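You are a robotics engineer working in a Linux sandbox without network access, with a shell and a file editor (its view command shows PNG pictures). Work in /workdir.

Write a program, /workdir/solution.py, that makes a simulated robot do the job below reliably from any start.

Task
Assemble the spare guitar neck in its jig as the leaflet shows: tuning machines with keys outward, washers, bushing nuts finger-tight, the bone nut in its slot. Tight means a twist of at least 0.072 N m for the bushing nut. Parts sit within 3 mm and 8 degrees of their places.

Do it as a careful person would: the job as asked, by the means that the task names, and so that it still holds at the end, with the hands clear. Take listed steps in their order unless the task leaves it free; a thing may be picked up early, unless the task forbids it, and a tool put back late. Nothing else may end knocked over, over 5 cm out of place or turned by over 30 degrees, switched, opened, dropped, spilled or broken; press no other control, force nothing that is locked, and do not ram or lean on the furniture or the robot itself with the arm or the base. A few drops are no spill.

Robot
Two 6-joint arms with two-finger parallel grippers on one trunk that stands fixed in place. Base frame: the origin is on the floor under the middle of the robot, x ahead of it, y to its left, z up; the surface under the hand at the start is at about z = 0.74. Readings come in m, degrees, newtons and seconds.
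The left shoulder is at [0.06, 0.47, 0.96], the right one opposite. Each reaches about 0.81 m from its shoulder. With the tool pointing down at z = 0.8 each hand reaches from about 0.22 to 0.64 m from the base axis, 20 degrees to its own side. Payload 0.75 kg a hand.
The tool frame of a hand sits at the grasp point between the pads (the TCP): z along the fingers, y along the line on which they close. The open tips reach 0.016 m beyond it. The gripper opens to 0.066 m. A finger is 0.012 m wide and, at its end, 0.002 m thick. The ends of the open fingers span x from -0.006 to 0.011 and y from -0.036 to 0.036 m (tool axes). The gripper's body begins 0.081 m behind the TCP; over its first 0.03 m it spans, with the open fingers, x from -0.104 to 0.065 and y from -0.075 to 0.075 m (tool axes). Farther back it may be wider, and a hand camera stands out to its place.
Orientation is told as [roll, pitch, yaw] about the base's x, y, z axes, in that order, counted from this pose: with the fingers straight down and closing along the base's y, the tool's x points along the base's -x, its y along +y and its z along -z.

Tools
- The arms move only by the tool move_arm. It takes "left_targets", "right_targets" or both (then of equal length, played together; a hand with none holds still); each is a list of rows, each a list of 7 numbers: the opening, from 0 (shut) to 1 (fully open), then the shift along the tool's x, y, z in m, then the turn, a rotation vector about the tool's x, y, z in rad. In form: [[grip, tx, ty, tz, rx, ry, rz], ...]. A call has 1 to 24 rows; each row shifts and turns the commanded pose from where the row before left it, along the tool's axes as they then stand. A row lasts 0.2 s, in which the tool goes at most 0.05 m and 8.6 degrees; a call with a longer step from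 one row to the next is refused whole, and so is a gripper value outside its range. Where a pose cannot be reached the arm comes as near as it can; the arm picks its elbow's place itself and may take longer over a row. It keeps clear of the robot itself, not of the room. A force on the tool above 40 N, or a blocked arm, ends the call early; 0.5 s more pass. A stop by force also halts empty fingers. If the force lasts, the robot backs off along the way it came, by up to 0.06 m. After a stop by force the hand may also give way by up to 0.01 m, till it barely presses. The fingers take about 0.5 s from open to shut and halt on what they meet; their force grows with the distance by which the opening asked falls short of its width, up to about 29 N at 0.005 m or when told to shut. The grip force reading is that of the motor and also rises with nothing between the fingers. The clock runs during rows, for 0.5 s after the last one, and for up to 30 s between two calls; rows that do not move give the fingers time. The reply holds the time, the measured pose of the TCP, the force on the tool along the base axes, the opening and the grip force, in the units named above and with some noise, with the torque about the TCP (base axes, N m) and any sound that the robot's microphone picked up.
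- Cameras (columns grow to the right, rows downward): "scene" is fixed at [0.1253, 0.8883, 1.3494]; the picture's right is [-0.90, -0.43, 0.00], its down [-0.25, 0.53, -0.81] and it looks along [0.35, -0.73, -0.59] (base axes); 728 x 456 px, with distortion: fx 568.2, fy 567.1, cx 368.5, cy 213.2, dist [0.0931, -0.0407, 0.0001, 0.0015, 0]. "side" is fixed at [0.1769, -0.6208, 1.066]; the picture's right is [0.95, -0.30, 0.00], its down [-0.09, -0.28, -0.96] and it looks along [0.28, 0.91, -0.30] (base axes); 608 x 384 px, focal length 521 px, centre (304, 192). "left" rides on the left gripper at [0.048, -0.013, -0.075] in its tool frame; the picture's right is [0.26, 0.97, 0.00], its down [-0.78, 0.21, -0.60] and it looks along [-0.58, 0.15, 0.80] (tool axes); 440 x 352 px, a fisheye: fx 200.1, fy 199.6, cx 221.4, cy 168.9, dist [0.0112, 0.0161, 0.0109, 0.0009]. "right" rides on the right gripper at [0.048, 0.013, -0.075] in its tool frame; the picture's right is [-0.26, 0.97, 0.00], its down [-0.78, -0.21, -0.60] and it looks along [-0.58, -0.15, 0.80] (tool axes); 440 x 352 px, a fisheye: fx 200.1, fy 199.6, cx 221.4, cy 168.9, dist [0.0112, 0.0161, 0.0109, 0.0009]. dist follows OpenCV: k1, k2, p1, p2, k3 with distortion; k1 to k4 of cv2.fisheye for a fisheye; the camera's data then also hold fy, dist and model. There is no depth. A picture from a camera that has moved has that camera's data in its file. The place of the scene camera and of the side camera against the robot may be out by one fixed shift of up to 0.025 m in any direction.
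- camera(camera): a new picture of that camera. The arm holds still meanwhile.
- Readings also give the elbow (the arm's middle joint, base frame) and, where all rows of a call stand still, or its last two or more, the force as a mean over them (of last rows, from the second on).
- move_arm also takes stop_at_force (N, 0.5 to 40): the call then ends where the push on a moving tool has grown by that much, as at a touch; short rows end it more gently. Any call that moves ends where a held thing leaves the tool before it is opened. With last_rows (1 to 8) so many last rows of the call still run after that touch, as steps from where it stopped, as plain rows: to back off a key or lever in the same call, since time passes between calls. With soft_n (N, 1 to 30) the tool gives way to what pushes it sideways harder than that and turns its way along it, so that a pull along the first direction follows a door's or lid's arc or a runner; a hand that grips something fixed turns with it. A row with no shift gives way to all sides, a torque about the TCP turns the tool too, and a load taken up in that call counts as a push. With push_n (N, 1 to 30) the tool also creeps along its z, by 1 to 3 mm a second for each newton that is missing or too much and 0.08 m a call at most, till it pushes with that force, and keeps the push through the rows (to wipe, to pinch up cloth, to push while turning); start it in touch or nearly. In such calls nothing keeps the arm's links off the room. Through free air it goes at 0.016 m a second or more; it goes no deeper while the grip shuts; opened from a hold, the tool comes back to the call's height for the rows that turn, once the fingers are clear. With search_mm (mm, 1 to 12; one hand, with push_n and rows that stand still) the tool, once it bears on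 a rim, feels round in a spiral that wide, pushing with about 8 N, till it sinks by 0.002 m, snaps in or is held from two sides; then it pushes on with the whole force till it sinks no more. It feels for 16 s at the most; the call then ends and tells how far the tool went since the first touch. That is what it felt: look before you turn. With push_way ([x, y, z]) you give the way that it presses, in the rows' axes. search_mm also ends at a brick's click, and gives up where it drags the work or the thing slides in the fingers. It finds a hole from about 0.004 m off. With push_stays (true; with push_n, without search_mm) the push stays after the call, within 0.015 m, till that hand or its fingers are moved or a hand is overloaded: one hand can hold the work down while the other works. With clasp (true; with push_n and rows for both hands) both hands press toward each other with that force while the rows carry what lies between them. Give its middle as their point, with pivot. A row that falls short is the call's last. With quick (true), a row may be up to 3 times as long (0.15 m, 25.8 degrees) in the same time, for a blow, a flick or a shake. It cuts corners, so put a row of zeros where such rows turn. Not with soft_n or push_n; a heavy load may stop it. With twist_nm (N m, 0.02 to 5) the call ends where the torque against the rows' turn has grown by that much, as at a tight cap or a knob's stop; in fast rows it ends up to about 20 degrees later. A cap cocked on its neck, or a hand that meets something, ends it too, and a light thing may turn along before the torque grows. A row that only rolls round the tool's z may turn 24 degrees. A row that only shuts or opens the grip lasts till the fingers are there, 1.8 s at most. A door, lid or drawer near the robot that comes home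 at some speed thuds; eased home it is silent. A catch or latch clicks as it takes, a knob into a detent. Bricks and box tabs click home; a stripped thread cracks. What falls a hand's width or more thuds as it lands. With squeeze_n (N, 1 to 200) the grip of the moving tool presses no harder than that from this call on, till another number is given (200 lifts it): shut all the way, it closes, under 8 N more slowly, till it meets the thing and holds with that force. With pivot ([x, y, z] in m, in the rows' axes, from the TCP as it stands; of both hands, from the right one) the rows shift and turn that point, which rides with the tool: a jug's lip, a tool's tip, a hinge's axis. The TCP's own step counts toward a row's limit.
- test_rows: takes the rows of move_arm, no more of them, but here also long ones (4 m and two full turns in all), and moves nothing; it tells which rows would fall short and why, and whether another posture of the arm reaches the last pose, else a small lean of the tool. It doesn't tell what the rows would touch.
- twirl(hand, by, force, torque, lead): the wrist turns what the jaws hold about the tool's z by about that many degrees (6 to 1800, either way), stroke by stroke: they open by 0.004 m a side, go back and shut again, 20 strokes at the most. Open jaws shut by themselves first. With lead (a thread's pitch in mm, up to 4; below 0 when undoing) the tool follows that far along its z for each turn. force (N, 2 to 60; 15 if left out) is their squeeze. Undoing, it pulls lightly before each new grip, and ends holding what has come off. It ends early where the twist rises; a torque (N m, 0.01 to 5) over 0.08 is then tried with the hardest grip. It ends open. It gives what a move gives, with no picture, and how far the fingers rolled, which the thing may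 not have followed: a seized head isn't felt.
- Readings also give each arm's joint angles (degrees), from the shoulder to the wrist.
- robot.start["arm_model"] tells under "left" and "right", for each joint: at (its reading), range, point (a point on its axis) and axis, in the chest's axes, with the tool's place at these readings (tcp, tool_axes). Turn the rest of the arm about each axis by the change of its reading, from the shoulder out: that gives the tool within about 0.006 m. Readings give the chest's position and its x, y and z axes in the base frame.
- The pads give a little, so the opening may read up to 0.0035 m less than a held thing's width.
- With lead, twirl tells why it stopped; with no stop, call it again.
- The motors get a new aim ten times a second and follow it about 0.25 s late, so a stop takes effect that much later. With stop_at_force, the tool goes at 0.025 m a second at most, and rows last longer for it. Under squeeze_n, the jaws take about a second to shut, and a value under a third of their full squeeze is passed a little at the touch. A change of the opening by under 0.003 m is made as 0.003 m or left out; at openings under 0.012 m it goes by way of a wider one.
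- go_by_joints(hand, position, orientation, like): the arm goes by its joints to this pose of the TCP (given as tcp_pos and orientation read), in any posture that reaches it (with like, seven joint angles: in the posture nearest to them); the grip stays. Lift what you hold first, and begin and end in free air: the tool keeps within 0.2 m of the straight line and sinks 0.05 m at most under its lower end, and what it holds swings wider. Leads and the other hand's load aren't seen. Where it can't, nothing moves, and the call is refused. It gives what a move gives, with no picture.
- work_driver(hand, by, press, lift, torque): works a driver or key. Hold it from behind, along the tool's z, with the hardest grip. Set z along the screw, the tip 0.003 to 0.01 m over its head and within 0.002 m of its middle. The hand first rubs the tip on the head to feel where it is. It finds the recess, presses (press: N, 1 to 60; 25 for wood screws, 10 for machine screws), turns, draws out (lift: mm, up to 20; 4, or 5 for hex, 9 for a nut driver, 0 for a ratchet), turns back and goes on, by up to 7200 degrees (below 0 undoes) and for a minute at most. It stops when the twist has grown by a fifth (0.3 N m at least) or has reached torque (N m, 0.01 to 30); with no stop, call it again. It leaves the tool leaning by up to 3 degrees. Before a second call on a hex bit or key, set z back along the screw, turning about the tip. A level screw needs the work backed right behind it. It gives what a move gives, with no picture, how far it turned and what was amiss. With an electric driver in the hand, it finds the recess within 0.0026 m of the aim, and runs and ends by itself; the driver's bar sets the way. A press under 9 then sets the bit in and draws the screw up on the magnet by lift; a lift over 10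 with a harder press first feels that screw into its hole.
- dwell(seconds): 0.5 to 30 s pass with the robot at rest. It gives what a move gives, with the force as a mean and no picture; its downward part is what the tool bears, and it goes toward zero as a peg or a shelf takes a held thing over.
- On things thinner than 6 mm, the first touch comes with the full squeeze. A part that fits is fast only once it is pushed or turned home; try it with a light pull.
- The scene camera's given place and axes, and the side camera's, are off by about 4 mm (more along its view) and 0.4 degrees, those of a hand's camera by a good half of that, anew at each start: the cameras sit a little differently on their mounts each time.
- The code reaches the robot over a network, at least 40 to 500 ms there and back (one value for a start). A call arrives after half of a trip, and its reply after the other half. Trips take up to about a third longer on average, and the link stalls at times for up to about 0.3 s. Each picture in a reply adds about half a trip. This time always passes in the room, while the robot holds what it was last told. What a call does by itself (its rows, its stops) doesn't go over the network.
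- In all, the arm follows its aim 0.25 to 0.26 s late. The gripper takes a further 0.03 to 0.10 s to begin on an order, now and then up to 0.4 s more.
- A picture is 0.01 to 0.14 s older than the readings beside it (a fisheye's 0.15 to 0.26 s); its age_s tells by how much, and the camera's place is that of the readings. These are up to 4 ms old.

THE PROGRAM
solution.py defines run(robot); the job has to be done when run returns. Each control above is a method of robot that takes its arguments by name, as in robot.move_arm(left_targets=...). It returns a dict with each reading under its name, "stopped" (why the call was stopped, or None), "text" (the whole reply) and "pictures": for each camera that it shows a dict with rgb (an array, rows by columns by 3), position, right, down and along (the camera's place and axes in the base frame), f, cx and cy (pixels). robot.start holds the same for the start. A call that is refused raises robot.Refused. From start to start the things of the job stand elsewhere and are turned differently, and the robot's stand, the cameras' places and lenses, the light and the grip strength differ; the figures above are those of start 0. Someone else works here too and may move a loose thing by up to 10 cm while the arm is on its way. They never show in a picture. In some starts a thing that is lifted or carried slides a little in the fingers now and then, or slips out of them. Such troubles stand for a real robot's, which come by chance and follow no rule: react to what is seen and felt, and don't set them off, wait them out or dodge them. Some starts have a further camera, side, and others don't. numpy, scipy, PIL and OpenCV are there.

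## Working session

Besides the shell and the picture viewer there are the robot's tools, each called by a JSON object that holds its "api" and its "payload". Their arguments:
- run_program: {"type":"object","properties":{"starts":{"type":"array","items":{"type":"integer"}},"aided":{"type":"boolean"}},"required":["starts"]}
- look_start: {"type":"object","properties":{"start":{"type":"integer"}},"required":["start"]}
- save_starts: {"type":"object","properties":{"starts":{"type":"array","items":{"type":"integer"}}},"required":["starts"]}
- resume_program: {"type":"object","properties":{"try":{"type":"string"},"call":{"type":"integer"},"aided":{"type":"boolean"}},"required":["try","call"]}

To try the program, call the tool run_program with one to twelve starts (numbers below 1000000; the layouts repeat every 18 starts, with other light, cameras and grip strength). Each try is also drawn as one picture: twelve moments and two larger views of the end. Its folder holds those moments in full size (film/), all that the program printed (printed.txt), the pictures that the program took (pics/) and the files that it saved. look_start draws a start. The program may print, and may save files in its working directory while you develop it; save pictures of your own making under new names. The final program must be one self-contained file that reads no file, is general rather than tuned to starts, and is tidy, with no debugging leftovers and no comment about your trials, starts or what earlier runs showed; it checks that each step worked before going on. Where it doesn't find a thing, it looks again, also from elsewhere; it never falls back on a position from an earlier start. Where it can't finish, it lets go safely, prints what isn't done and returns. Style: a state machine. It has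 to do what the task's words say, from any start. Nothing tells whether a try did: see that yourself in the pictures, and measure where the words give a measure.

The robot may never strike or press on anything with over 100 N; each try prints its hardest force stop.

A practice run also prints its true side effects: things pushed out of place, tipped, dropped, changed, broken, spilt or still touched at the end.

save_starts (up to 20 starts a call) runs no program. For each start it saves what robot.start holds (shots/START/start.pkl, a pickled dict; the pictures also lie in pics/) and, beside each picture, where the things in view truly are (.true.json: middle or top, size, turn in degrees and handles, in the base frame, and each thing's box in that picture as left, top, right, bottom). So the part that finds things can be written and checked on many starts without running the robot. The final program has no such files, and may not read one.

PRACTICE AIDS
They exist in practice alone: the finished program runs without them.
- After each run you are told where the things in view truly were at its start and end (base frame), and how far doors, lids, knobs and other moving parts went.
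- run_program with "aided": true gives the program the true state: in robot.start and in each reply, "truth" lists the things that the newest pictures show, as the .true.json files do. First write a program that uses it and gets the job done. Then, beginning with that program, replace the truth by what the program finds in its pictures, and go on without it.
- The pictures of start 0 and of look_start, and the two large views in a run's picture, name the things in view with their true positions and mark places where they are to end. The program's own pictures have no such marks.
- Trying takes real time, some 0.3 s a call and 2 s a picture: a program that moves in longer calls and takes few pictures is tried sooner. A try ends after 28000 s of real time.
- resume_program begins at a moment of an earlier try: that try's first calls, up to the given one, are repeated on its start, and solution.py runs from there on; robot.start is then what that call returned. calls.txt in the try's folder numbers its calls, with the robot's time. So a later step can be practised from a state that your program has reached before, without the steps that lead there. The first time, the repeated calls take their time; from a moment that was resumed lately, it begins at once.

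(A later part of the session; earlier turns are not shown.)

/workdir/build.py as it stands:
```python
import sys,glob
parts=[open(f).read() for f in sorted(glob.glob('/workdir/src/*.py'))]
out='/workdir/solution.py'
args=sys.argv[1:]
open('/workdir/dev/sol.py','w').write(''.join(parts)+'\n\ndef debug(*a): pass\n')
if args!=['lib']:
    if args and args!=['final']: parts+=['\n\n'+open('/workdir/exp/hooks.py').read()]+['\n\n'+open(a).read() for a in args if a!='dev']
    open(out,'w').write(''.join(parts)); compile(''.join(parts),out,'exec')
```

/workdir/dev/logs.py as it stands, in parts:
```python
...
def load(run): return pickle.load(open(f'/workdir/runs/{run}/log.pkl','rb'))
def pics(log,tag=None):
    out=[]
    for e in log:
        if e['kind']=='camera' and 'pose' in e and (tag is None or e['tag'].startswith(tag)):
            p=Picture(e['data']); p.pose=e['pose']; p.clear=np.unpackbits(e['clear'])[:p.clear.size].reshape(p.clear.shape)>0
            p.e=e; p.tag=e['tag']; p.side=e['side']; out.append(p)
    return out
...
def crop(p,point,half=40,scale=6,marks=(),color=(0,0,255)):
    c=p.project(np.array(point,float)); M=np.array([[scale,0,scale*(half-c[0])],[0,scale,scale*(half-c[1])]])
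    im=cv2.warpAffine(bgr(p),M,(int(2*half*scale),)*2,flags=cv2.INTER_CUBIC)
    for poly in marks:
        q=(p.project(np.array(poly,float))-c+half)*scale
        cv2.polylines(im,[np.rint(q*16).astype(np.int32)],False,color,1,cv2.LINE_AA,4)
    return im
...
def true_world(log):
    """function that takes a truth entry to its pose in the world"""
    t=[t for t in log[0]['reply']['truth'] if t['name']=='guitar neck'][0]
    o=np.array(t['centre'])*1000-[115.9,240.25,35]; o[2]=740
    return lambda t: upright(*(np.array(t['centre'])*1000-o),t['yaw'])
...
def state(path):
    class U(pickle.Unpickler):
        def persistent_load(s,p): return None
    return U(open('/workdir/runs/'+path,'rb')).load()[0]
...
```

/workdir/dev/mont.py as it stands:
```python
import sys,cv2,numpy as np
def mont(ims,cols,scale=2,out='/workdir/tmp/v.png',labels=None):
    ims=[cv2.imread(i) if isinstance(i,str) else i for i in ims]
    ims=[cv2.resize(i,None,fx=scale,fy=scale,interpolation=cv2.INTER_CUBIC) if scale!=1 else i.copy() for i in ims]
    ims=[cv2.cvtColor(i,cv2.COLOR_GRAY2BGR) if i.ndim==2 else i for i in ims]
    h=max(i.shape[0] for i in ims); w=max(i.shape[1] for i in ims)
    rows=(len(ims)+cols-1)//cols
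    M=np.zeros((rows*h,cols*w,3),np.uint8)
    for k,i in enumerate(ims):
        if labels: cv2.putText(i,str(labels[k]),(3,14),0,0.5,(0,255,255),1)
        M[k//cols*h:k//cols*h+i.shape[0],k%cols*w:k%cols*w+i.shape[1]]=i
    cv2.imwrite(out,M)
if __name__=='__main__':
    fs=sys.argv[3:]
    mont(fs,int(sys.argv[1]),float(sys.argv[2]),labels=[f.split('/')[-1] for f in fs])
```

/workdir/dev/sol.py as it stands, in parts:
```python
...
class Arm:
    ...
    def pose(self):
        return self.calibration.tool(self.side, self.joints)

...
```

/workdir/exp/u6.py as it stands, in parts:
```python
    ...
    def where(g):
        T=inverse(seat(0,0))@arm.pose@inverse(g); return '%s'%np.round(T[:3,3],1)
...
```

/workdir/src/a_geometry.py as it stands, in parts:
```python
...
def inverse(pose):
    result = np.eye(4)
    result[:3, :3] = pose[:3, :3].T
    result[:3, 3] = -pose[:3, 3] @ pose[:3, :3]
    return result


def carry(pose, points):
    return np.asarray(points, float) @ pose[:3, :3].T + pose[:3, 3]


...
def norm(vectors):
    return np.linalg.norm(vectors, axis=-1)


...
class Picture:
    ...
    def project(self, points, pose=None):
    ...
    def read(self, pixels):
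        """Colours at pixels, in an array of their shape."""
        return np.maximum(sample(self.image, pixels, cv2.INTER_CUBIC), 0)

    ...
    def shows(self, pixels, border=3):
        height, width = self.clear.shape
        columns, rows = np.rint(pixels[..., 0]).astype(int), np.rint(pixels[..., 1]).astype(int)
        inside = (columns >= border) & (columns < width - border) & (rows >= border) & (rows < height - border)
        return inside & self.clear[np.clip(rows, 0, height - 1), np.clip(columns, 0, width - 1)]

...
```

View /workdir/tmp/v.png

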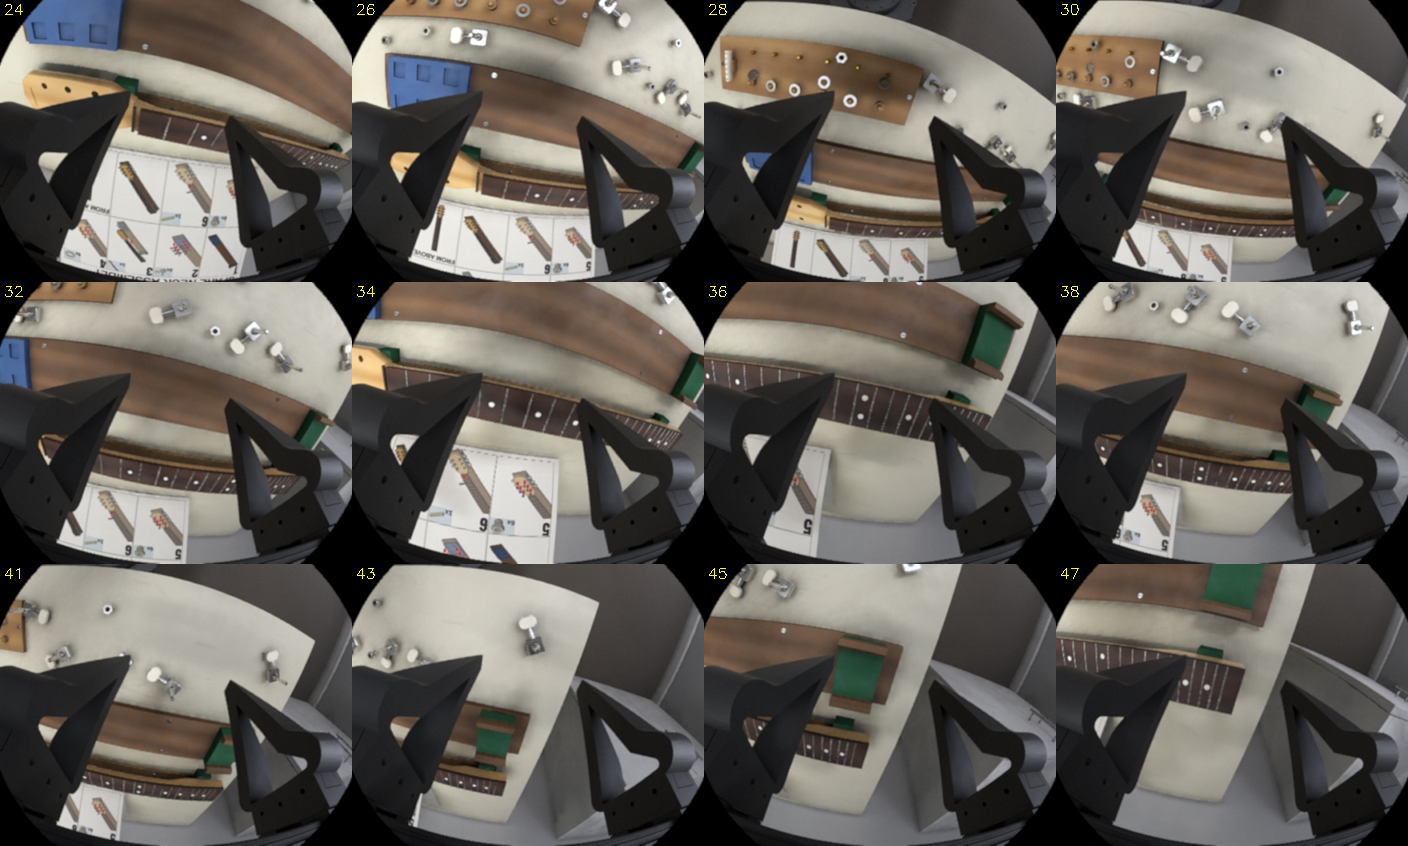

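{"api": "run_program", "payload": {"starts": [56,76,96,116,154,174,193,212,231,269], "aided": true}}

```text
start 56: the program ran to its end; ended at 109 s after 60 calls; force stops 0; side effects: none; picture: runs/049_start56/film.png
truly, at the start (base frame, m): guitar neck middle [0.633, 0.215, 0.775], turned -90.0 degrees; tuning machine middle [0.459, 0.32, 0.76], turned 166.0 degrees; washer middle [0.371, 0.088, 0.749], turned -89.0 degrees; tuning machine middle [0.376, 0.385, 0.76], turned -135.0 degrees; washer middle [0.391, 0.125, 0.749], turned -81.0 degrees; tuning machine middle [0.354, 0.177, 0.76], turned 60.0 degrees; washer middle [0.376, 0.043, 0.749], turned -78.0 degrees; tuning machine middle [0.37, 0.453, 0.76], turned -117.0 degrees; washer middle [0.416, 0.065, 0.749], turned -91.0 degrees; tuning machine middle [0.422, 0.254, 0.76], turned -86.0 degrees; washer middle [0.378, 0.008, 0.749], turned -98.0 degrees; tuning machine middle [0.453, 0.123, 0.76], turned 140.0 degrees; washer middle [0.38, -0.042, 0.749], turned -77.0 degrees; bone nut middle [0.383, -0.103, 0.76], turned -90.0 degrees; bushing nut middle [0.58, 0.347, 0.746], turned 11.0 degrees; bushing nut middle [0.46, -0.03, 0.746], turned -96.0 degrees
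truly, at the end (base frame, m): guitar neck middle [0.633, 0.215, 0.775], turned -90.0 degrees; tuning machine middle [0.459, 0.32, 0.76], turned 166.0 degrees; washer middle [0.371, 0.088, 0.749], turned -89.0 degrees; tuning machine middle [0.376, 0.385, 0.76], turned -135.0 degrees; washer middle [0.391, 0.125, 0.749], turned -81.0 degrees; tuning machine middle [0.354, 0.177, 0.76], turned 60.0 degrees; washer middle [0.376, 0.043, 0.749], turned -78.0 degrees; tuning machine middle [0.37, 0.453, 0.76], turned -117.0 degrees; washer middle [0.416, 0.065, 0.749], turned -91.0 degrees; tuning machine middle [0.422, 0.254, 0.76], turned -86.0 degrees; washer middle [0.378, 0.008, 0.749], turned -98.0 degrees; tuning machine middle [0.453, 0.123, 0.76], turned 140.0 degrees; washer middle [0.38, -0.042, 0.749], turned -77.0 degrees; bone nut middle [0.383, -0.103, 0.76], turned -90.0 degrees; bushing nut middle [0.58, 0.347, 0.746], turned 11.0 degrees; bushing nut middle [0.46, -0.03, 0.746], turned -96.0 degrees
== checkpoint survey call 60 t=109

start 76: the program ran to its end; ended at 110 s after 60 calls; force stops 0; side effects: none; picture: runs/049_start76/film.png
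truly, at the start (base frame, m): guitar neck middle [0.633, 0.215, 0.775], turned -90.0 degrees; tuning machine middle [0.401, 0.576, 0.76], turned 65.0 degrees; washer middle [0.385, 0.115, 0.749], turned -91.0 degrees; tuning machine middle [0.368, 0.233, 0.76], turned -128.0 degrees; washer middle [0.403, 0.079, 0.757], turned -90.0 degrees; tuning machine middle [0.449, 0.151, 0.76], turned -149.0 degrees; washer middle [0.368, 0.043, 0.754], turned -97.0 degrees; tuning machine middle [0.374, 0.295, 0.76], turned -91.0 degrees; washer middle [0.374, 0.005, 0.749], turned -80.0 degrees; tuning machine middle [0.452, 0.487, 0.76], turned -48.0 degrees; washer middle [0.389, -0.028, 0.749], turned -88.0 degrees; tuning machine middle [0.438, 0.343, 0.76], turned 14.0 degrees; washer middle [0.37, -0.064, 0.753], turned -84.0 degrees; bone nut middle [0.383, -0.103, 0.76], turned -90.0 degrees; bushing nut middle [0.442, 0.391, 0.746], turned 173.0 degrees; bushing nut middle [0.504, -0.163, 0.746], turned -18.0 degrees
truly, at the end (base frame, m): guitar neck middle [0.633, 0.215, 0.775], turned -90.0 degrees; tuning machine middle [0.401, 0.576, 0.76], turned 65.0 degrees; washer middle [0.385, 0.115, 0.749], turned -91.0 degrees; tuning machine middle [0.368, 0.233, 0.76], turned -128.0 degrees; washer middle [0.403, 0.079, 0.757], turned -90.0 degrees; tuning machine middle [0.449, 0.151, 0.76], turned -149.0 degrees; washer middle [0.368, 0.043, 0.754], turned -97.0 degrees; tuning machine middle [0.374, 0.295, 0.76], turned -91.0 degrees; washer middle [0.374, 0.005, 0.749], turned -80.0 degrees; tuning machine middle [0.452, 0.487, 0.76], turned -48.0 degrees; washer middle [0.389, -0.028, 0.749], turned -88.0 degrees; tuning machine middle [0.438, 0.343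, 0.76], turned 14.0 degrees; washer middle [0.37, -0.064, 0.753], turned -84.0 degrees; bone nut middle [0.383, -0.103, 0.76], turned -90.0 degrees; bushing nut middle [0.442, 0.391, 0.746], turned 173.0 degrees; bushing nut middle [0.504, -0.163, 0.746], turned -18.0 degrees
== checkpoint survey call 60 t=110

start 96: the program ran to its end; ended at 92 s after 60 calls; force stops 0; side effects: none; picture: runs/049_start96/film.png
truly, at the start (base frame, m): guitar neck middle [0.633, 0.215, 0.775], turned -90.0 degrees; tuning machine middle [0.372, 0.468, 0.76], turned -98.0 degrees; washer middle [0.37, 0.115, 0.753], turned -90.0 degrees; tuning machine middle [0.41, 0.291, 0.76], turned 37.0 degrees; washer middle [0.374, 0.076, 0.749], turned -75.0 degrees; tuning machine middle [0.388, 0.395, 0.76], turned -100.0 degrees; washer middle [0.403, 0.043, 0.757], turned -90.0 degrees; tuning machine middle [0.446, 0.374, 0.76], turned -3.0 degrees; washer middle [0.403, 0.007, 0.757], turned -90.0 degrees; tuning machine middle [0.333, 0.245, 0.76], turned 16.0 degrees; washer middle [0.388, -0.025, 0.749], turned -88.0 degrees; tuning machine middle [0.41, 0.214, 0.76], turned -90.0 degrees; washer middle [0.403, -0.065, 0.757], turned -90.0 degrees; bone nut middle [0.383, -0.103, 0.76], turned -90.0 degrees; bushing nut middle [0.608, 0.09, 0.746], turned -145.0 degrees; bushing nut middle [0.501, -0.13, 0.746], turned 82.0 degrees
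truly, at the end (base frame, m): guitar neck middle [0.633, 0.215, 0.775], turned -90.0 degrees; tuning machine middle [0.372, 0.468, 0.76], turned -98.0 degrees; washer middle [0.37, 0.115, 0.753], turned -90.0 degrees; tuning machine middle [0.41, 0.291, 0.76], turned 37.0 degrees; washer middle [0.374, 0.076, 0.749], turned -75.0 degrees; tuning machine middle [0.388, 0.395, 0.76], turned -100.0 degrees; washer middle [0.403, 0.043, 0.757], turned -90.0 degrees; tuning machine middle [0.446, 0.374, 0.76], turned -3.0 degrees; washer middle [0.403, 0.007, 0.757], turned -90.0 degrees; tuning machine middle [0.333, 0.245, 0.76], turned 16.0 degrees; washer middle [0.388, -0.025, 0.749], turned -88.0 degrees; tuning machine middle [0.41, 0.214, 0.76], turned -90.0 degrees; washer middle [0.403, -0.065, 0.757], turned -90.0 degrees; bone nut middle [0.383, -0.103, 0.76], turned -90.0 degrees; bushing nut middle [0.608, 0.09, 0.746], turned -145.0 degrees; bushing nut middle [0.501, -0.13, 0.746], turned 82.0 degrees
== checkpoint survey call 60 t=92

start 116: the program ran to its end; ended at 121 s after 61 calls; force stops 0; side effects: none; picture: runs/049_start116/film.png
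truly, at the start (base frame, m): guitar neck middle [0.583, 0.115, 0.775], turned -90.0 degrees; tuning machine middle [0.312, 0.288, 0.76], turned -155.0 degrees; washer middle [0.318, -0.011, 0.749], turned -86.0 degrees; tuning machine middle [0.374, 0.444, 0.76], turned 46.0 degrees; washer middle [0.321, -0.049, 0.749], turned -85.0 degrees; tuning machine middle [0.33, 0.369, 0.76], turned 160.0 degrees; washer middle [0.353, -0.057, 0.757], turned -90.0 degrees; tuning machine middle [0.319, 0.175, 0.76], turned -75.0 degrees; washer middle [0.335, -0.091, 0.749], turned -85.0 degrees; tuning machine middle [0.395, 0.152, 0.76], turned -24.0 degrees; washer middle [0.321, -0.146, 0.749], turned -99.0 degrees; tuning machine middle [0.326, 0.1, 0.76], turned -138.0 degrees; washer middle [0.365, -0.158, 0.749], turned -88.0 degrees; bone nut middle [0.333, -0.203, 0.76], turned -90.0 degrees; bushing nut middle [0.537, 0.246, 0.746], turned 31.0 degrees; bushing nut middle [0.4, -0.055, 0.746], turned -107.0 degrees
truly, at the end (base frame, m): guitar neck middle [0.583, 0.115, 0.775], turned -90.0 degrees; tuning machine middle [0.312, 0.288, 0.76], turned -155.0 degrees; washer middle [0.318, -0.011, 0.749], turned -86.0 degrees; tuning machine middle [0.374, 0.444, 0.76], turned 46.0 degrees; washer middle [0.321, -0.049, 0.749], turned -85.0 degrees; tuning machine middle [0.33, 0.369, 0.76], turned 160.0 degrees; washer middle [0.353, -0.057, 0.757], turned -90.0 degrees; tuning machine middle [0.319, 0.175, 0.76], turned -75.0 degrees; washer middle [0.335, -0.091, 0.749], turned -85.0 degrees; tuning machine middle [0.395, 0.152, 0.76], turned -24.0 degrees; washer middle [0.321, -0.146, 0.749], turned -99.0 degrees; tuning machine middle [0.326, 0.1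, 0.76], turned -138.0 degrees; washer middle [0.365, -0.158, 0.749], turned -88.0 degrees; bone nut middle [0.333, -0.203, 0.76], turned -90.0 degrees; bushing nut middle [0.537, 0.246, 0.746], turned 31.0 degrees; bushing nut middle [0.4, -0.055, 0.746], turned -107.0 degrees
== checkpoint survey call 61 t=120

start 154: the program ran to its end; ended at 98 s after 60 calls; force stops 0; side effects: none; picture: runs/049_start154/film.png
truly, at the start (base frame, m): guitar neck middle [0.633, 0.215, 0.775], turned -90.0 degrees; tuning machine middle [0.456, 0.459, 0.76], turned -153.0 degrees; washer middle [0.416, 0.125, 0.749], turned -92.0 degrees; tuning machine middle [0.358, 0.525, 0.76], turned 109.0 degrees; washer middle [0.388, 0.092, 0.749], turned -82.0 degrees; tuning machine middle [0.39, 0.467, 0.76], turned 117.0 degrees; washer middle [0.377, 0.054, 0.749], turned -85.0 degrees; tuning machine middle [0.424, 0.36, 0.76], turned -66.0 degrees; washer middle [0.389, 0.009, 0.749], turned -87.0 degrees; tuning machine middle [0.44, 0.295, 0.76], turned -1.0 degrees; washer middle [0.389, -0.028, 0.749], turned -82.0 degrees; tuning machine middle [0.449, 0.211, 0.76], turned 108.0 degrees; washer middle [0.38, -0.063, 0.749], turned -77.0 degrees; bone nut middle [0.384, -0.103, 0.76], turned -90.0 degrees; bushing nut middle [0.391, 0.283, 0.746], turned -50.0 degrees; bushing nut middle [0.579, 0.302, 0.746], turned -30.0 degrees
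truly, at the end (base frame, m): guitar neck middle [0.633, 0.215, 0.775], turned -90.0 degrees; tuning machine middle [0.456, 0.459, 0.76], turned -153.0 degrees; tuning machine middle [0.358, 0.525, 0.76], turned 109.0 degrees; washer middle [0.388, 0.092, 0.749], turned -82.0 degrees; tuning machine middle [0.39, 0.467, 0.76], turned 117.0 degrees; washer middle [0.377, 0.054, 0.749], turned -85.0 degrees; tuning machine middle [0.424, 0.36, 0.76], turned -66.0 degrees; washer middle [0.389, 0.009, 0.749], turned -87.0 degrees; tuning machine middle [0.44, 0.295, 0.76], turned -1.0 degrees; washer middle [0.389, -0.028, 0.749], turned -82.0 degrees; tuning machine middle [0.449, 0.211, 0.76], turned 108.0 degrees; washer middle [0.38, -0.063, 0.749], turned -77.0 degrees; bone nut middle [0.384, -0.103, 0.76], turned -90.0 degrees; bushing nut middle [0.391, 0.283, 0.746], turned -50.0 degrees; bushing nut middle [0.579, 0.302, 0.746], turned -30.0 degrees; bushing nut middle [0.428, -0.193, 0.746], turned 137.0 degrees
== checkpoint survey call 60 t=98

start 174: the program ran to its end; ended at 108 s after 60 calls; force stops 0; side effects: none; picture: runs/049_start174/film.png
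truly, at the start (base frame, m): guitar neck middle [0.633, 0.215, 0.775], turned -90.0 degrees; tuning machine middle [0.349, 0.547, 0.76], turned -159.0 degrees; washer middle [0.406, 0.128, 0.749], turned -99.0 degrees; tuning machine middle [0.378, 0.429, 0.76], turned 170.0 degrees; washer middle [0.384, 0.093, 0.749], turned -99.0 degrees; tuning machine middle [0.427, 0.509, 0.76], turned -51.0 degrees; washer middle [0.378, 0.042, 0.749], turned -64.0 degrees; tuning machine middle [0.418, 0.276, 0.76], turned -39.0 degrees; washer middle [0.391, 0.008, 0.753], turned -97.0 degrees; tuning machine middle [0.339, 0.342, 0.76], turned -32.0 degrees; washer middle [0.403, -0.029, 0.757], turned -90.0 degrees; tuning machine middle [0.462, 0.11, 0.76], turned -180.0 degrees; washer middle [0.377, -0.068, 0.749], turned -59.0 degrees; bone nut middle [0.383, -0.103, 0.76], turned -90.0 degrees; bushing nut middle [0.589, 0.363, 0.746], turned 70.0 degrees; bushing nut middle [0.421, 0.192, 0.746], turned 21.0 degrees
truly, at the end (base frame, m): guitar neck middle [0.633, 0.215, 0.775], turned -90.0 degrees; tuning machine middle [0.349, 0.547, 0.76], turned -159.0 degrees; tuning machine middle [0.378, 0.429, 0.76], turned 170.0 degrees; washer middle [0.384, 0.093, 0.749], turned -99.0 degrees; tuning machine middle [0.427, 0.509, 0.76], turned -51.0 degrees; washer middle [0.378, 0.042, 0.749], turned -64.0 degrees; tuning machine middle [0.418, 0.276, 0.76], turned -39.0 degrees; washer middle [0.391, 0.008, 0.753], turned -97.0 degrees; tuning machine middle [0.339, 0.342, 0.76], turned -32.0 degrees; washer middle [0.403, -0.029, 0.757], turned -90.0 degrees; tuning machine middle [0.462, 0.11, 0.76], turned -180.0 degrees; washer middle [0.377, -0.068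, 0.749], turned -59.0 degrees; bone nut middle [0.383, -0.103, 0.76], turned -90.0 degrees; bushing nut middle [0.589, 0.363, 0.746], turned 70.0 degrees; bushing nut middle [0.421, 0.192, 0.746], turned 21.0 degrees; bushing nut middle [0.373, 0.208, 0.746], turned 113.0 degrees
== checkpoint survey call 60 t=107

start 193: the program ran to its end; ended at 91 s after 61 calls; force stops 0; side effects: none; picture: runs/049_start193/film.png
truly, at the start (base frame, m): guitar neck middle [0.583, 0.115, 0.775], turned -90.0 degrees; tuning machine middle [0.34, 0.323, 0.76], turned 84.0 degrees; washer middle [0.364, 0.018, 0.753], turned -84.0 degrees; tuning machine middle [0.319, 0.394, 0.76], turned -53.0 degrees; washer middle [0.353, -0.021, 0.757], turned -90.0 degrees; tuning machine middle [0.293, 0.243, 0.76], turned -87.0 degrees; washer middle [0.326, -0.056, 0.749], turned -107.0 degrees; tuning machine middle [0.406, 0.277, 0.76], turned 163.0 degrees; washer middle [0.353, -0.093, 0.757], turned -90.0 degrees; tuning machine middle [0.314, 0.139, 0.76], turned 100.0 degrees; washer middle [0.353, -0.129, 0.757], turned -90.0 degrees; tuning machine middle [0.401, -0.141, 0.76], turned 131.0 degrees; washer middle [0.327, -0.167, 0.749], turned -91.0 degrees; bone nut middle [0.333, -0.203, 0.76], turned -90.0 degrees; bushing nut middle [0.535, 0.158, 0.746], turned 179.0 degrees; bushing nut middle [0.395, 0.044, 0.746], turned -138.0 degrees
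truly, at the end (base frame, m): guitar neck middle [0.583, 0.115, 0.775], turned -90.0 degrees; tuning machine middle [0.34, 0.323, 0.76], turned 84.0 degrees; washer middle [0.364, 0.018, 0.753], turned -84.0 degrees; tuning machine middle [0.319, 0.394, 0.76], turned -53.0 degrees; washer middle [0.353, -0.021, 0.757], turned -90.0 degrees; tuning machine middle [0.293, 0.243, 0.76], turned -87.0 degrees; washer middle [0.326, -0.056, 0.749], turned -107.0 degrees; tuning machine middle [0.406, 0.277, 0.76], turned 163.0 degrees; washer middle [0.353, -0.093, 0.757], turned -90.0 degrees; tuning machine middle [0.314, 0.139, 0.76], turned 100.0 degrees; washer middle [0.353, -0.129, 0.757], turned -90.0 degrees; tuning machine middle [0.401, -0.141, 0.76], turned 131.0 degrees; washer middle [0.327, -0.167, 0.749], turned -91.0 degrees; bone nut middle [0.333, -0.203, 0.76], turned -90.0 degrees; bushing nut middle [0.535, 0.158, 0.746], turned 179.0 degrees; bushing nut middle [0.395, 0.044, 0.746], turned -138.0 degrees
== checkpoint survey call 61 t=91

start 212: the program ran to its end; ended at 98 s after 60 calls; force stops 0; side effects: none; picture: runs/049_start212/film.png
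truly, at the start (base frame, m): guitar neck middle [0.633, 0.215, 0.775], turned -90.0 degrees; tuning machine middle [0.433, 0.46, 0.76], turned 154.0 degrees; washer middle [0.391, 0.126, 0.749], turned -86.0 degrees; tuning machine middle [0.361, 0.498, 0.76], turned 17.0 degrees; washer middle [0.378, 0.09, 0.749], turned -105.0 degrees; tuning machine middle [0.352, 0.355, 0.76], turned -81.0 degrees; washer middle [0.389, 0.047, 0.749], turned -93.0 degrees; tuning machine middle [0.427, 0.321, 0.76], turned 121.0 degrees; washer middle [0.414, 0.006, 0.753], turned -88.0 degrees; tuning machine middle [0.391, 0.257, 0.76], turned -97.0 degrees; washer middle [0.38, -0.026, 0.749], turned -100.0 degrees; tuning machine middle [0.434, 0.168, 0.76], turned 97.0 degrees; washer middle [0.38, -0.065, 0.749], turned -87.0 degrees; bone nut middle [0.383, -0.103, 0.76], turned -90.0 degrees; bushing nut middle [0.587, 0.323, 0.746], turned -137.0 degrees; bushing nut middle [0.404, 0.219, 0.746], turned -59.0 degrees
truly, at the end (base frame, m): guitar neck middle [0.633, 0.215, 0.775], turned -90.0 degrees; tuning machine middle [0.433, 0.46, 0.76], turned 154.0 degrees; washer middle [0.391, 0.126, 0.749], turned -86.0 degrees; tuning machine middle [0.361, 0.498, 0.76], turned 17.0 degrees; washer middle [0.378, 0.09, 0.749], turned -105.0 degrees; tuning machine middle [0.352, 0.355, 0.76], turned -81.0 degrees; washer middle [0.389, 0.047, 0.749], turned -93.0 degrees; tuning machine middle [0.427, 0.321, 0.76], turned 121.0 degrees; washer middle [0.414, 0.006, 0.753], turned -88.0 degrees; tuning machine middle [0.391, 0.257, 0.76], turned -97.0 degrees; washer middle [0.38, -0.026, 0.749], turned -100.0 degrees; tuning machine middle [0.434, 0.168, 0.76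], turned 97.0 degrees; washer middle [0.38, -0.065, 0.749], turned -87.0 degrees; bone nut middle [0.383, -0.103, 0.76], turned -90.0 degrees; bushing nut middle [0.587, 0.323, 0.746], turned -137.0 degrees; bushing nut middle [0.404, 0.219, 0.746], turned -59.0 degrees
== checkpoint survey call 60 t=98

start 231: the program ran to its end; ended at 105 s after 60 calls; force stops 0; side effects: none; picture: runs/049_start231/film.png
truly, at the start (base frame, m): guitar neck middle [0.633, 0.215, 0.775], turned -90.0 degrees; tuning machine middle [0.386, 0.544, 0.76], turned 133.0 degrees; washer middle [0.38, 0.121, 0.749], turned -104.0 degrees; tuning machine middle [0.415, 0.351, 0.76], turned -79.0 degrees; washer middle [0.403, 0.079, 0.757], turned -90.0 degrees; tuning machine middle [0.341, 0.303, 0.76], turned 73.0 degrees; washer middle [0.367, 0.056, 0.749], turned -87.0 degrees; tuning machine middle [0.346, 0.43, 0.76], turned 123.0 degrees; washer middle [0.378, 0.016, 0.749], turned -80.0 degrees; tuning machine middle [0.42, 0.276, 0.76], turned -156.0 degrees; washer middle [0.413, -0.024, 0.753], turned -82.0 degrees; tuning machine middle [0.416, 0.204, 0.76], turned 38.0 degrees; washer middle [0.415, -0.057, 0.749], turned -90.0 degrees; bone nut middle [0.383, -0.103, 0.76], turned -90.0 degrees; bushing nut middle [0.569, 0.315, 0.746], turned -49.0 degrees; bushing nut middle [0.569, 0.271, 0.746], turned 178.0 degrees
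truly, at the end (base frame, m): guitar neck middle [0.633, 0.215, 0.775], turned -90.0 degrees; tuning machine middle [0.386, 0.544, 0.76], turned 133.0 degrees; washer middle [0.38, 0.121, 0.749], turned -104.0 degrees; tuning machine middle [0.415, 0.351, 0.76], turned -79.0 degrees; washer middle [0.403, 0.079, 0.757], turned -90.0 degrees; tuning machine middle [0.341, 0.303, 0.76], turned 73.0 degrees; washer middle [0.367, 0.056, 0.749], turned -87.0 degrees; tuning machine middle [0.346, 0.43, 0.76], turned 123.0 degrees; washer middle [0.378, 0.016, 0.749], turned -80.0 degrees; tuning machine middle [0.42, 0.276, 0.76], turned -156.0 degrees; washer middle [0.413, -0.024, 0.753], turned -82.0 degrees; tuning machine middle [0.416, 0.204, 0.76], turned 38.0 degrees; washer middle [0.415, -0.057, 0.749], turned -90.0 degrees; bone nut middle [0.383, -0.103, 0.76], turned -90.0 degrees; bushing nut middle [0.569, 0.315, 0.746], turned -49.0 degrees; bushing nut middle [0.569, 0.271, 0.746], turned 178.0 degrees
== checkpoint survey call 60 t=105

start 269: the program ran to its end; ended at 109 s after 60 calls; force stops 0; side effects: none; picture: runs/049_start269/film.png
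truly, at the start (base frame, m): guitar neck middle [0.633, 0.215, 0.775], turned -90.0 degrees; tuning machine middle [0.354, 0.45, 0.76], turned -47.0 degrees; washer middle [0.403, 0.115, 0.757], turned -90.0 degrees; tuning machine middle [0.449, 0.155, 0.76], turned -39.0 degrees; washer middle [0.403, 0.079, 0.757], turned -90.0 degrees; tuning machine middle [0.344, 0.541, 0.76], turned 23.0 degrees; washer middle [0.403, 0.043, 0.757], turned -90.0 degrees; tuning machine middle [0.41, 0.257, 0.76], turned 107.0 degrees; washer middle [0.414, 0.008, 0.753], turned -87.0 degrees; tuning machine middle [0.395, 0.354, 0.76], turned -49.0 degrees; washer middle [0.367, -0.031, 0.754], turned -95.0 degrees; tuning machine middle [0.45, 0.41, 0.76], turned 7.0 degrees; washer middle [0.403, -0.065, 0.757], turned -90.0 degrees; bone nut middle [0.383, -0.103, 0.76], turned -90.0 degrees; bushing nut middle [0.451, 0.058, 0.746], turned 52.0 degrees; bushing nut middle [0.44, -0.162, 0.746], turned -76.0 degrees
truly, at the end (base frame, m): guitar neck middle [0.633, 0.215, 0.775], turned -90.0 degrees; tuning machine middle [0.354, 0.45, 0.76], turned -47.0 degrees; washer middle [0.403, 0.115, 0.757], turned -90.0 degrees; tuning machine middle [0.449, 0.155, 0.76], turned -39.0 degrees; washer middle [0.403, 0.079, 0.757], turned -90.0 degrees; tuning machine middle [0.344, 0.541, 0.76], turned 23.0 degrees; washer middle [0.403, 0.043, 0.757], turned -90.0 degrees; tuning machine middle [0.41, 0.257, 0.76], turned 107.0 degrees; washer middle [0.414, 0.008, 0.753], turned -87.0 degrees; tuning machine middle [0.395, 0.354, 0.76], turned -49.0 degrees; washer middle [0.367, -0.031, 0.754], turned -95.0 degrees; tuning machine middle [0.45, 0.41, 0.76], turned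 7.0 degrees; washer middle [0.403, -0.065, 0.757], turned -90.0 degrees; bone nut middle [0.383, -0.103, 0.76], turned -90.0 degrees; bushing nut middle [0.451, 0.058, 0.746], turned 52.0 degrees; bushing nut middle [0.59, 0.139, 0.746], turned -137.0 degrees
== checkpoint survey call 60 t=108
```

```bash
cd /workdir; grep -hv again runs/049_*/debug.txt | awk '{$1=""; print}' | sort | awk '{k=$1; a[k]=a[k] " |" substr($0,length(k)+2)} END{for(k in a) print k, a[k]}' | tr -s ' ' | cut -c1-900; cat > dev/data.py <<'EOF'
from logs import *
import glob,os
RUNS=[os.path.basename(d) for d in sorted(glob.glob('/workdir/runs/048_*')+glob.glob('/workdir/runs/049_*'))]
def truths(log):
    W=true_world(log); out={}
    for e in log:
        for t in e.get('reply',{}).get('truth') or []: out[(t['name'],tuple(t['centre']))]=dict(t,pose=W(t))
    return list(out.values())
def dataset(run):
    log=load(run); b=state(run+'/'+os.path.basename(glob.glob(f'/workdir/runs/{run}/state_*')[0]))
    P=[p for p in pics(log) if p.e['opening']>40]
    for p in P: p.joints,p.opening=p.e['joints'],p.e['opening']
    return b,P,truths(log)
EOF
cat > tmp/s.py <<'EOF'
from data import *
ims=[]
for r in RUNS:
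    b,P,T=dataset(r)
    N=[t for t in T if t['name']=='bushing nut']
    print(r,[(*np.rint(t['pose'][:3,3]).astype(int).tolist(),t['tilt']) for t in N],[t['tilt'] for t in T if t['name']=='washer'])
    if r in('048_start11','049_start193','049_start212'):
        for t in N:
            c=t['pose'][:3,3]; Q=sorted([p for p in P if p.shows(p.project(c),10)],key=lambda p:norm(p.eye-c))
            ims+=[crop(p,c,14,4) for p in (Q+Q+Q)[:3]]
mont(ims,12,1)
EOF
dev/py tmp/s.py
```

```text
orient | left 46 [19.2 -3.1] -7.5 96 135 | left 47 [ 2.1 -24.2] -5.0 122 155 | left 48 [ 4.4 -17.2] 1.0 151 180 | left 49 [ -1.8 -21.2] 0.5 170 193 | left 49 [ 1. -1.] -2.5 172 197 | left 49 [-13.8 14.8] 0.5 197 219 | left 49 [-9.1 -0.9] -3.0 167 184 | left 50 [ 2.2 -13.2] 0.5 144 172 | left 50 [ 5.9 -0.2] 5.0 112 161 | left 50 [-5. -5.] 2.5 183 197 | right 46 [ 1.8 26.8] -0.5 119 136 | right 46 [-23.2 -5. ] 2.0 126 155 | right 47 [ 5. -1.] -2.5 140 150 | right 47 [ 5.8 -21.2] -0.5 157 178 | right 47 [-1.8 -9.2] 0.5 159 172 | right 48 [ 23.6 -25.2] -1.0 187 207 | right 48 [ 9. -9.] -2.5 176 199 | right 49 [ -9.4 -21.1] 1.5 165 182 | right 49 [-14.6 2.9] -1.5 173 184 | right 49 [-20.4 -11.6] -6.5 136 153
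parts | board 59 [-132. 36.] -0.5 | board 59 [-132. 36.] -0.5 | board 60 [-136. 36.] -0.5 | board 61 [-132. 36.] -0.5 | board 61 [-132. 36.] -0.5 | board 62 [-132. 36.] -0.5 | board 62 [-132. 36.] -0.5 | board 63 [-132. 36.] -0.5 | board 63 [-132. 36.] -0.5 | board 65 [-132. 36.] -0.5
neck | 71 [112. -0.3] 0.0 | 72 [114.1 -0.2] 0.5 | 73 [112. -0.3] 0.0 | 73 [114.1 -0.2] 0.5 | 73 [114.1 -0.2] 0.5 | 73 [114.1 -0.2] 0.5 | 73 [114.1 -0.2] 0.5 | 74 [114.1 -0.2] 0.5 | 74 [114.1 -0.2] 0.5 | 74 [114.1 -0.2] 0.5
jig | 39 [511.6 -11.2] -1.0 | 46 [520.4 -7.2] 1.0 | 57 [ 478.2 -111.2] 0.5 | 57 [501.8 -15.2] -0.5 | 63 [ 482.2 -127.2] 0.5 | 63 [520.4 -15.2] 1.0 | 65 [532.4 -19.2] 1.0 | 67 [512. -19.2] 0.0 | 67 [524. -23.2] 0.0 | 72 [528. -39.2] 0.0
bodies | [115.9 -0.1 22. ] 0.0 [-134.4 35.3 -0. ] 0.0 | [116. -0.2 22. ] 0.0 [-134.6 35.3 -0. ] 0.0 | [116. -0.3 22. ] -0.0 [-134.5 35.2 -0. ] 0.0 | [116.1 -0.2 22. ] 0.0 [-134.6 35.4 -0. ] 0.1 | [116.1 -0.2 22. ] 0.1 [-134.4 35.2 -0. ] 0.0 | [116.1 -0.2 22. ] 0.1 [-134.4 35.3 -0. ] 0.0 | [116.2 -0.2 22. ] 0.0 [-134.4 35.5 -0. ] 0.0 | [116.2 -0.2 22. ] 0.1 [-134.6 35.3 -0. ] -0.0 | [116.3 -0.1 22. ] 0.0 [-134.6 35.4 -0. ] 0.0 | [116.3 -0.2 22. ] 0.0 [-134.5 35.2 -0. ] 0.0
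fingers | True [ 0.3 1.9 -1. ] | True [ 0.7 -1. 3.1] | True [ 1.3 -1.1 -1.5] | True [ 1.4 0.2 -2.3] | True [ 1.8 -0.9 -3.7] | True [ 2.1 -0.9 -6.5] | True [ 2.8 2.8 -7.1] | True [-0.2 -0.1 -1.2] | True [-0.9 -0.5 -0.7] | True [-1.2 0.1 -0.2] | True [-1.2 0.7 -1.4] | True [-1.4 1.2 -2.5] | True [-1.8 -0.7 1.2] | True [-2.1 -4. -0.2] | True [-2.3 0.6 -2.9] | True [-2.5 1.2 0.6] | True [-2.7 2.4 1.8] | True [-3.4 0.5 2.8] | True [-5.2 0.9 3.6] | True [0.8 0.8 1.3]
048_start11 [(73, 319, 6, 0), (-190, 197, 6, 180)] [0, 0, 0, 0, 0, 0]
048_start23 [(52, 135, 6, 0), (-148, -104, 14, 0)] [0, 0, 0, 0, 0, 0]
048_start3 [(-114, -143, 6, 0), (-88, 306, 6, 0)] [0, 0, 0, 0, 0, 36]
048_start7 [(-143, -30, 14, 0), (-169, 373, 6, 0)] [0, 32, 0, 0, 0, 0]
049_start116 [(70, 371, 6, 0), (-67, 70, 6, 0)] [0, 0, 0, 0, 0, 0]
049_start154 [(-126, 308, 6, 0), (62, 327, 6, 0)] [0, 0, 0, 0, 0, 0]
049_start174 [(72, 388, 6, 0), (-96, 217, 6, 0), (-144, 233, 6, 0)] [0, 0, 0, 34, 0, 0]
049_start193 [(68, 283, 6, 180), (-72, 169, 6, 180), (-102, 262, 6, 0)] [35, 0, 0, 0, 0, 0]
049_start212 [(70, 348, 6, 180), (-113, 244, 6, 0)] [0, 0, 0, 35, 0, 0]
049_start231 [(52, 340, 6, 0), (52, 296, 6, 0)] [0, 0, 0, 0, 35, 0]
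049_start269 [(-66, 83, 6, 0), (-77, -137, 6, 0), (73, 164, 6, 0)] [0, 0, 0, 36, 40, 0]
049_start56 [(63, 372, 6, 0), (-57, -5, 6, 0)] [0, 0, 0, 0, 0, 0]
049_start76 [(-75, 416, 6, 0), (-13, -138, 6, 0)] [0, 0, 39, 0, 0, 36]
049_start96 [(91, 115, 6, 0), (-16, -105, 6, 0)] [35, 0, 0, 0, 0, 0]
```

View /workdir/tmp/v.png

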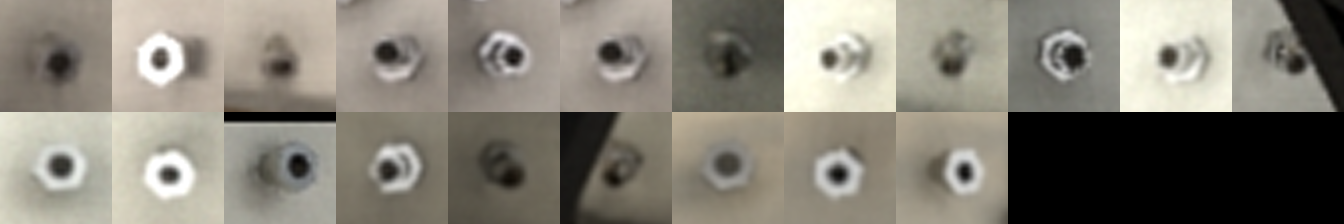

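```bash
cd /workdir && python3 build.py lib; cat > tmp/s.py <<'EOF'
from data import *
import time
def surface(b,points):
    h=np.zeros(points.shape[:-1])
    for body in (b.jig,b.board,b.rest):
        local=carry(inverse(body.pose),points)
        for prism in body.prisms:
            if prism.host is None:
                h=np.where((local@prism.normals[2:].T-prism.levels[2:]).max(-1)<0,np.maximum(h,prism.top+body.pose[2,3]),h)
    return h
def clutter(p):
    t=cv2.GaussianBlur(cv2.resize(p._tensor,None,fx=.5,fy=.5,interpolation=cv2.INTER_AREA),(0,0),3.)
    a,c,d=t[...,0],t[...,1],t[...,2]
    return np.sqrt(np.maximum((a+d)/2-np.sqrt(((a-d)/2)**2+c*c),0))
ims=[]
for r in ('048_start11','049_start212'):
    b,P,T=dataset(r); t0=time.time()
    g=np.stack(np.meshgrid(np.arange(-215,130,1.5),np.arange(-200,615,1.5),[0.],indexing='ij'),-1)[:,:,0]
    g[...,2]=surface(b,g)+8
    S=0;W=1e-3;C=0
    for p in P:
        px=p.project(g); ray=p.eye-g; d=norm(ray)
        w=cv2.erode(p.shows(px).astype(np.uint8),np.ones((7,7)))*(ray[...,2]/d)**6*(200/d)**2
        e=cv2.remap(clutter(p),px.astype(np.float32),None,cv2.INTER_LINEAR)
        S=S+w*np.log(e+.01); W=W+w; C=C+w[...,None]**3*p.read(px); 
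        W3=(0 if p is P[0] else W3)+w**3+1e-9
    E=np.exp(S/W)-.01; print(time.time()-t0,np.percentile(E,[10,50,90,99]))
    col=np.clip(C/W3[...,None],0,255).astype(np.uint8)[...,::-1].copy()
    ims+=[col,np.clip(E*2500,0,255).astype(np.uint8)]
mont(ims,2,1.3)
EOF
dev/py tmp/s.py
```

```text
2.877476453781128 [0.   0.01 0.03 0.08]
2.6603071689605713 [0.   0.01 0.03 0.07]
```

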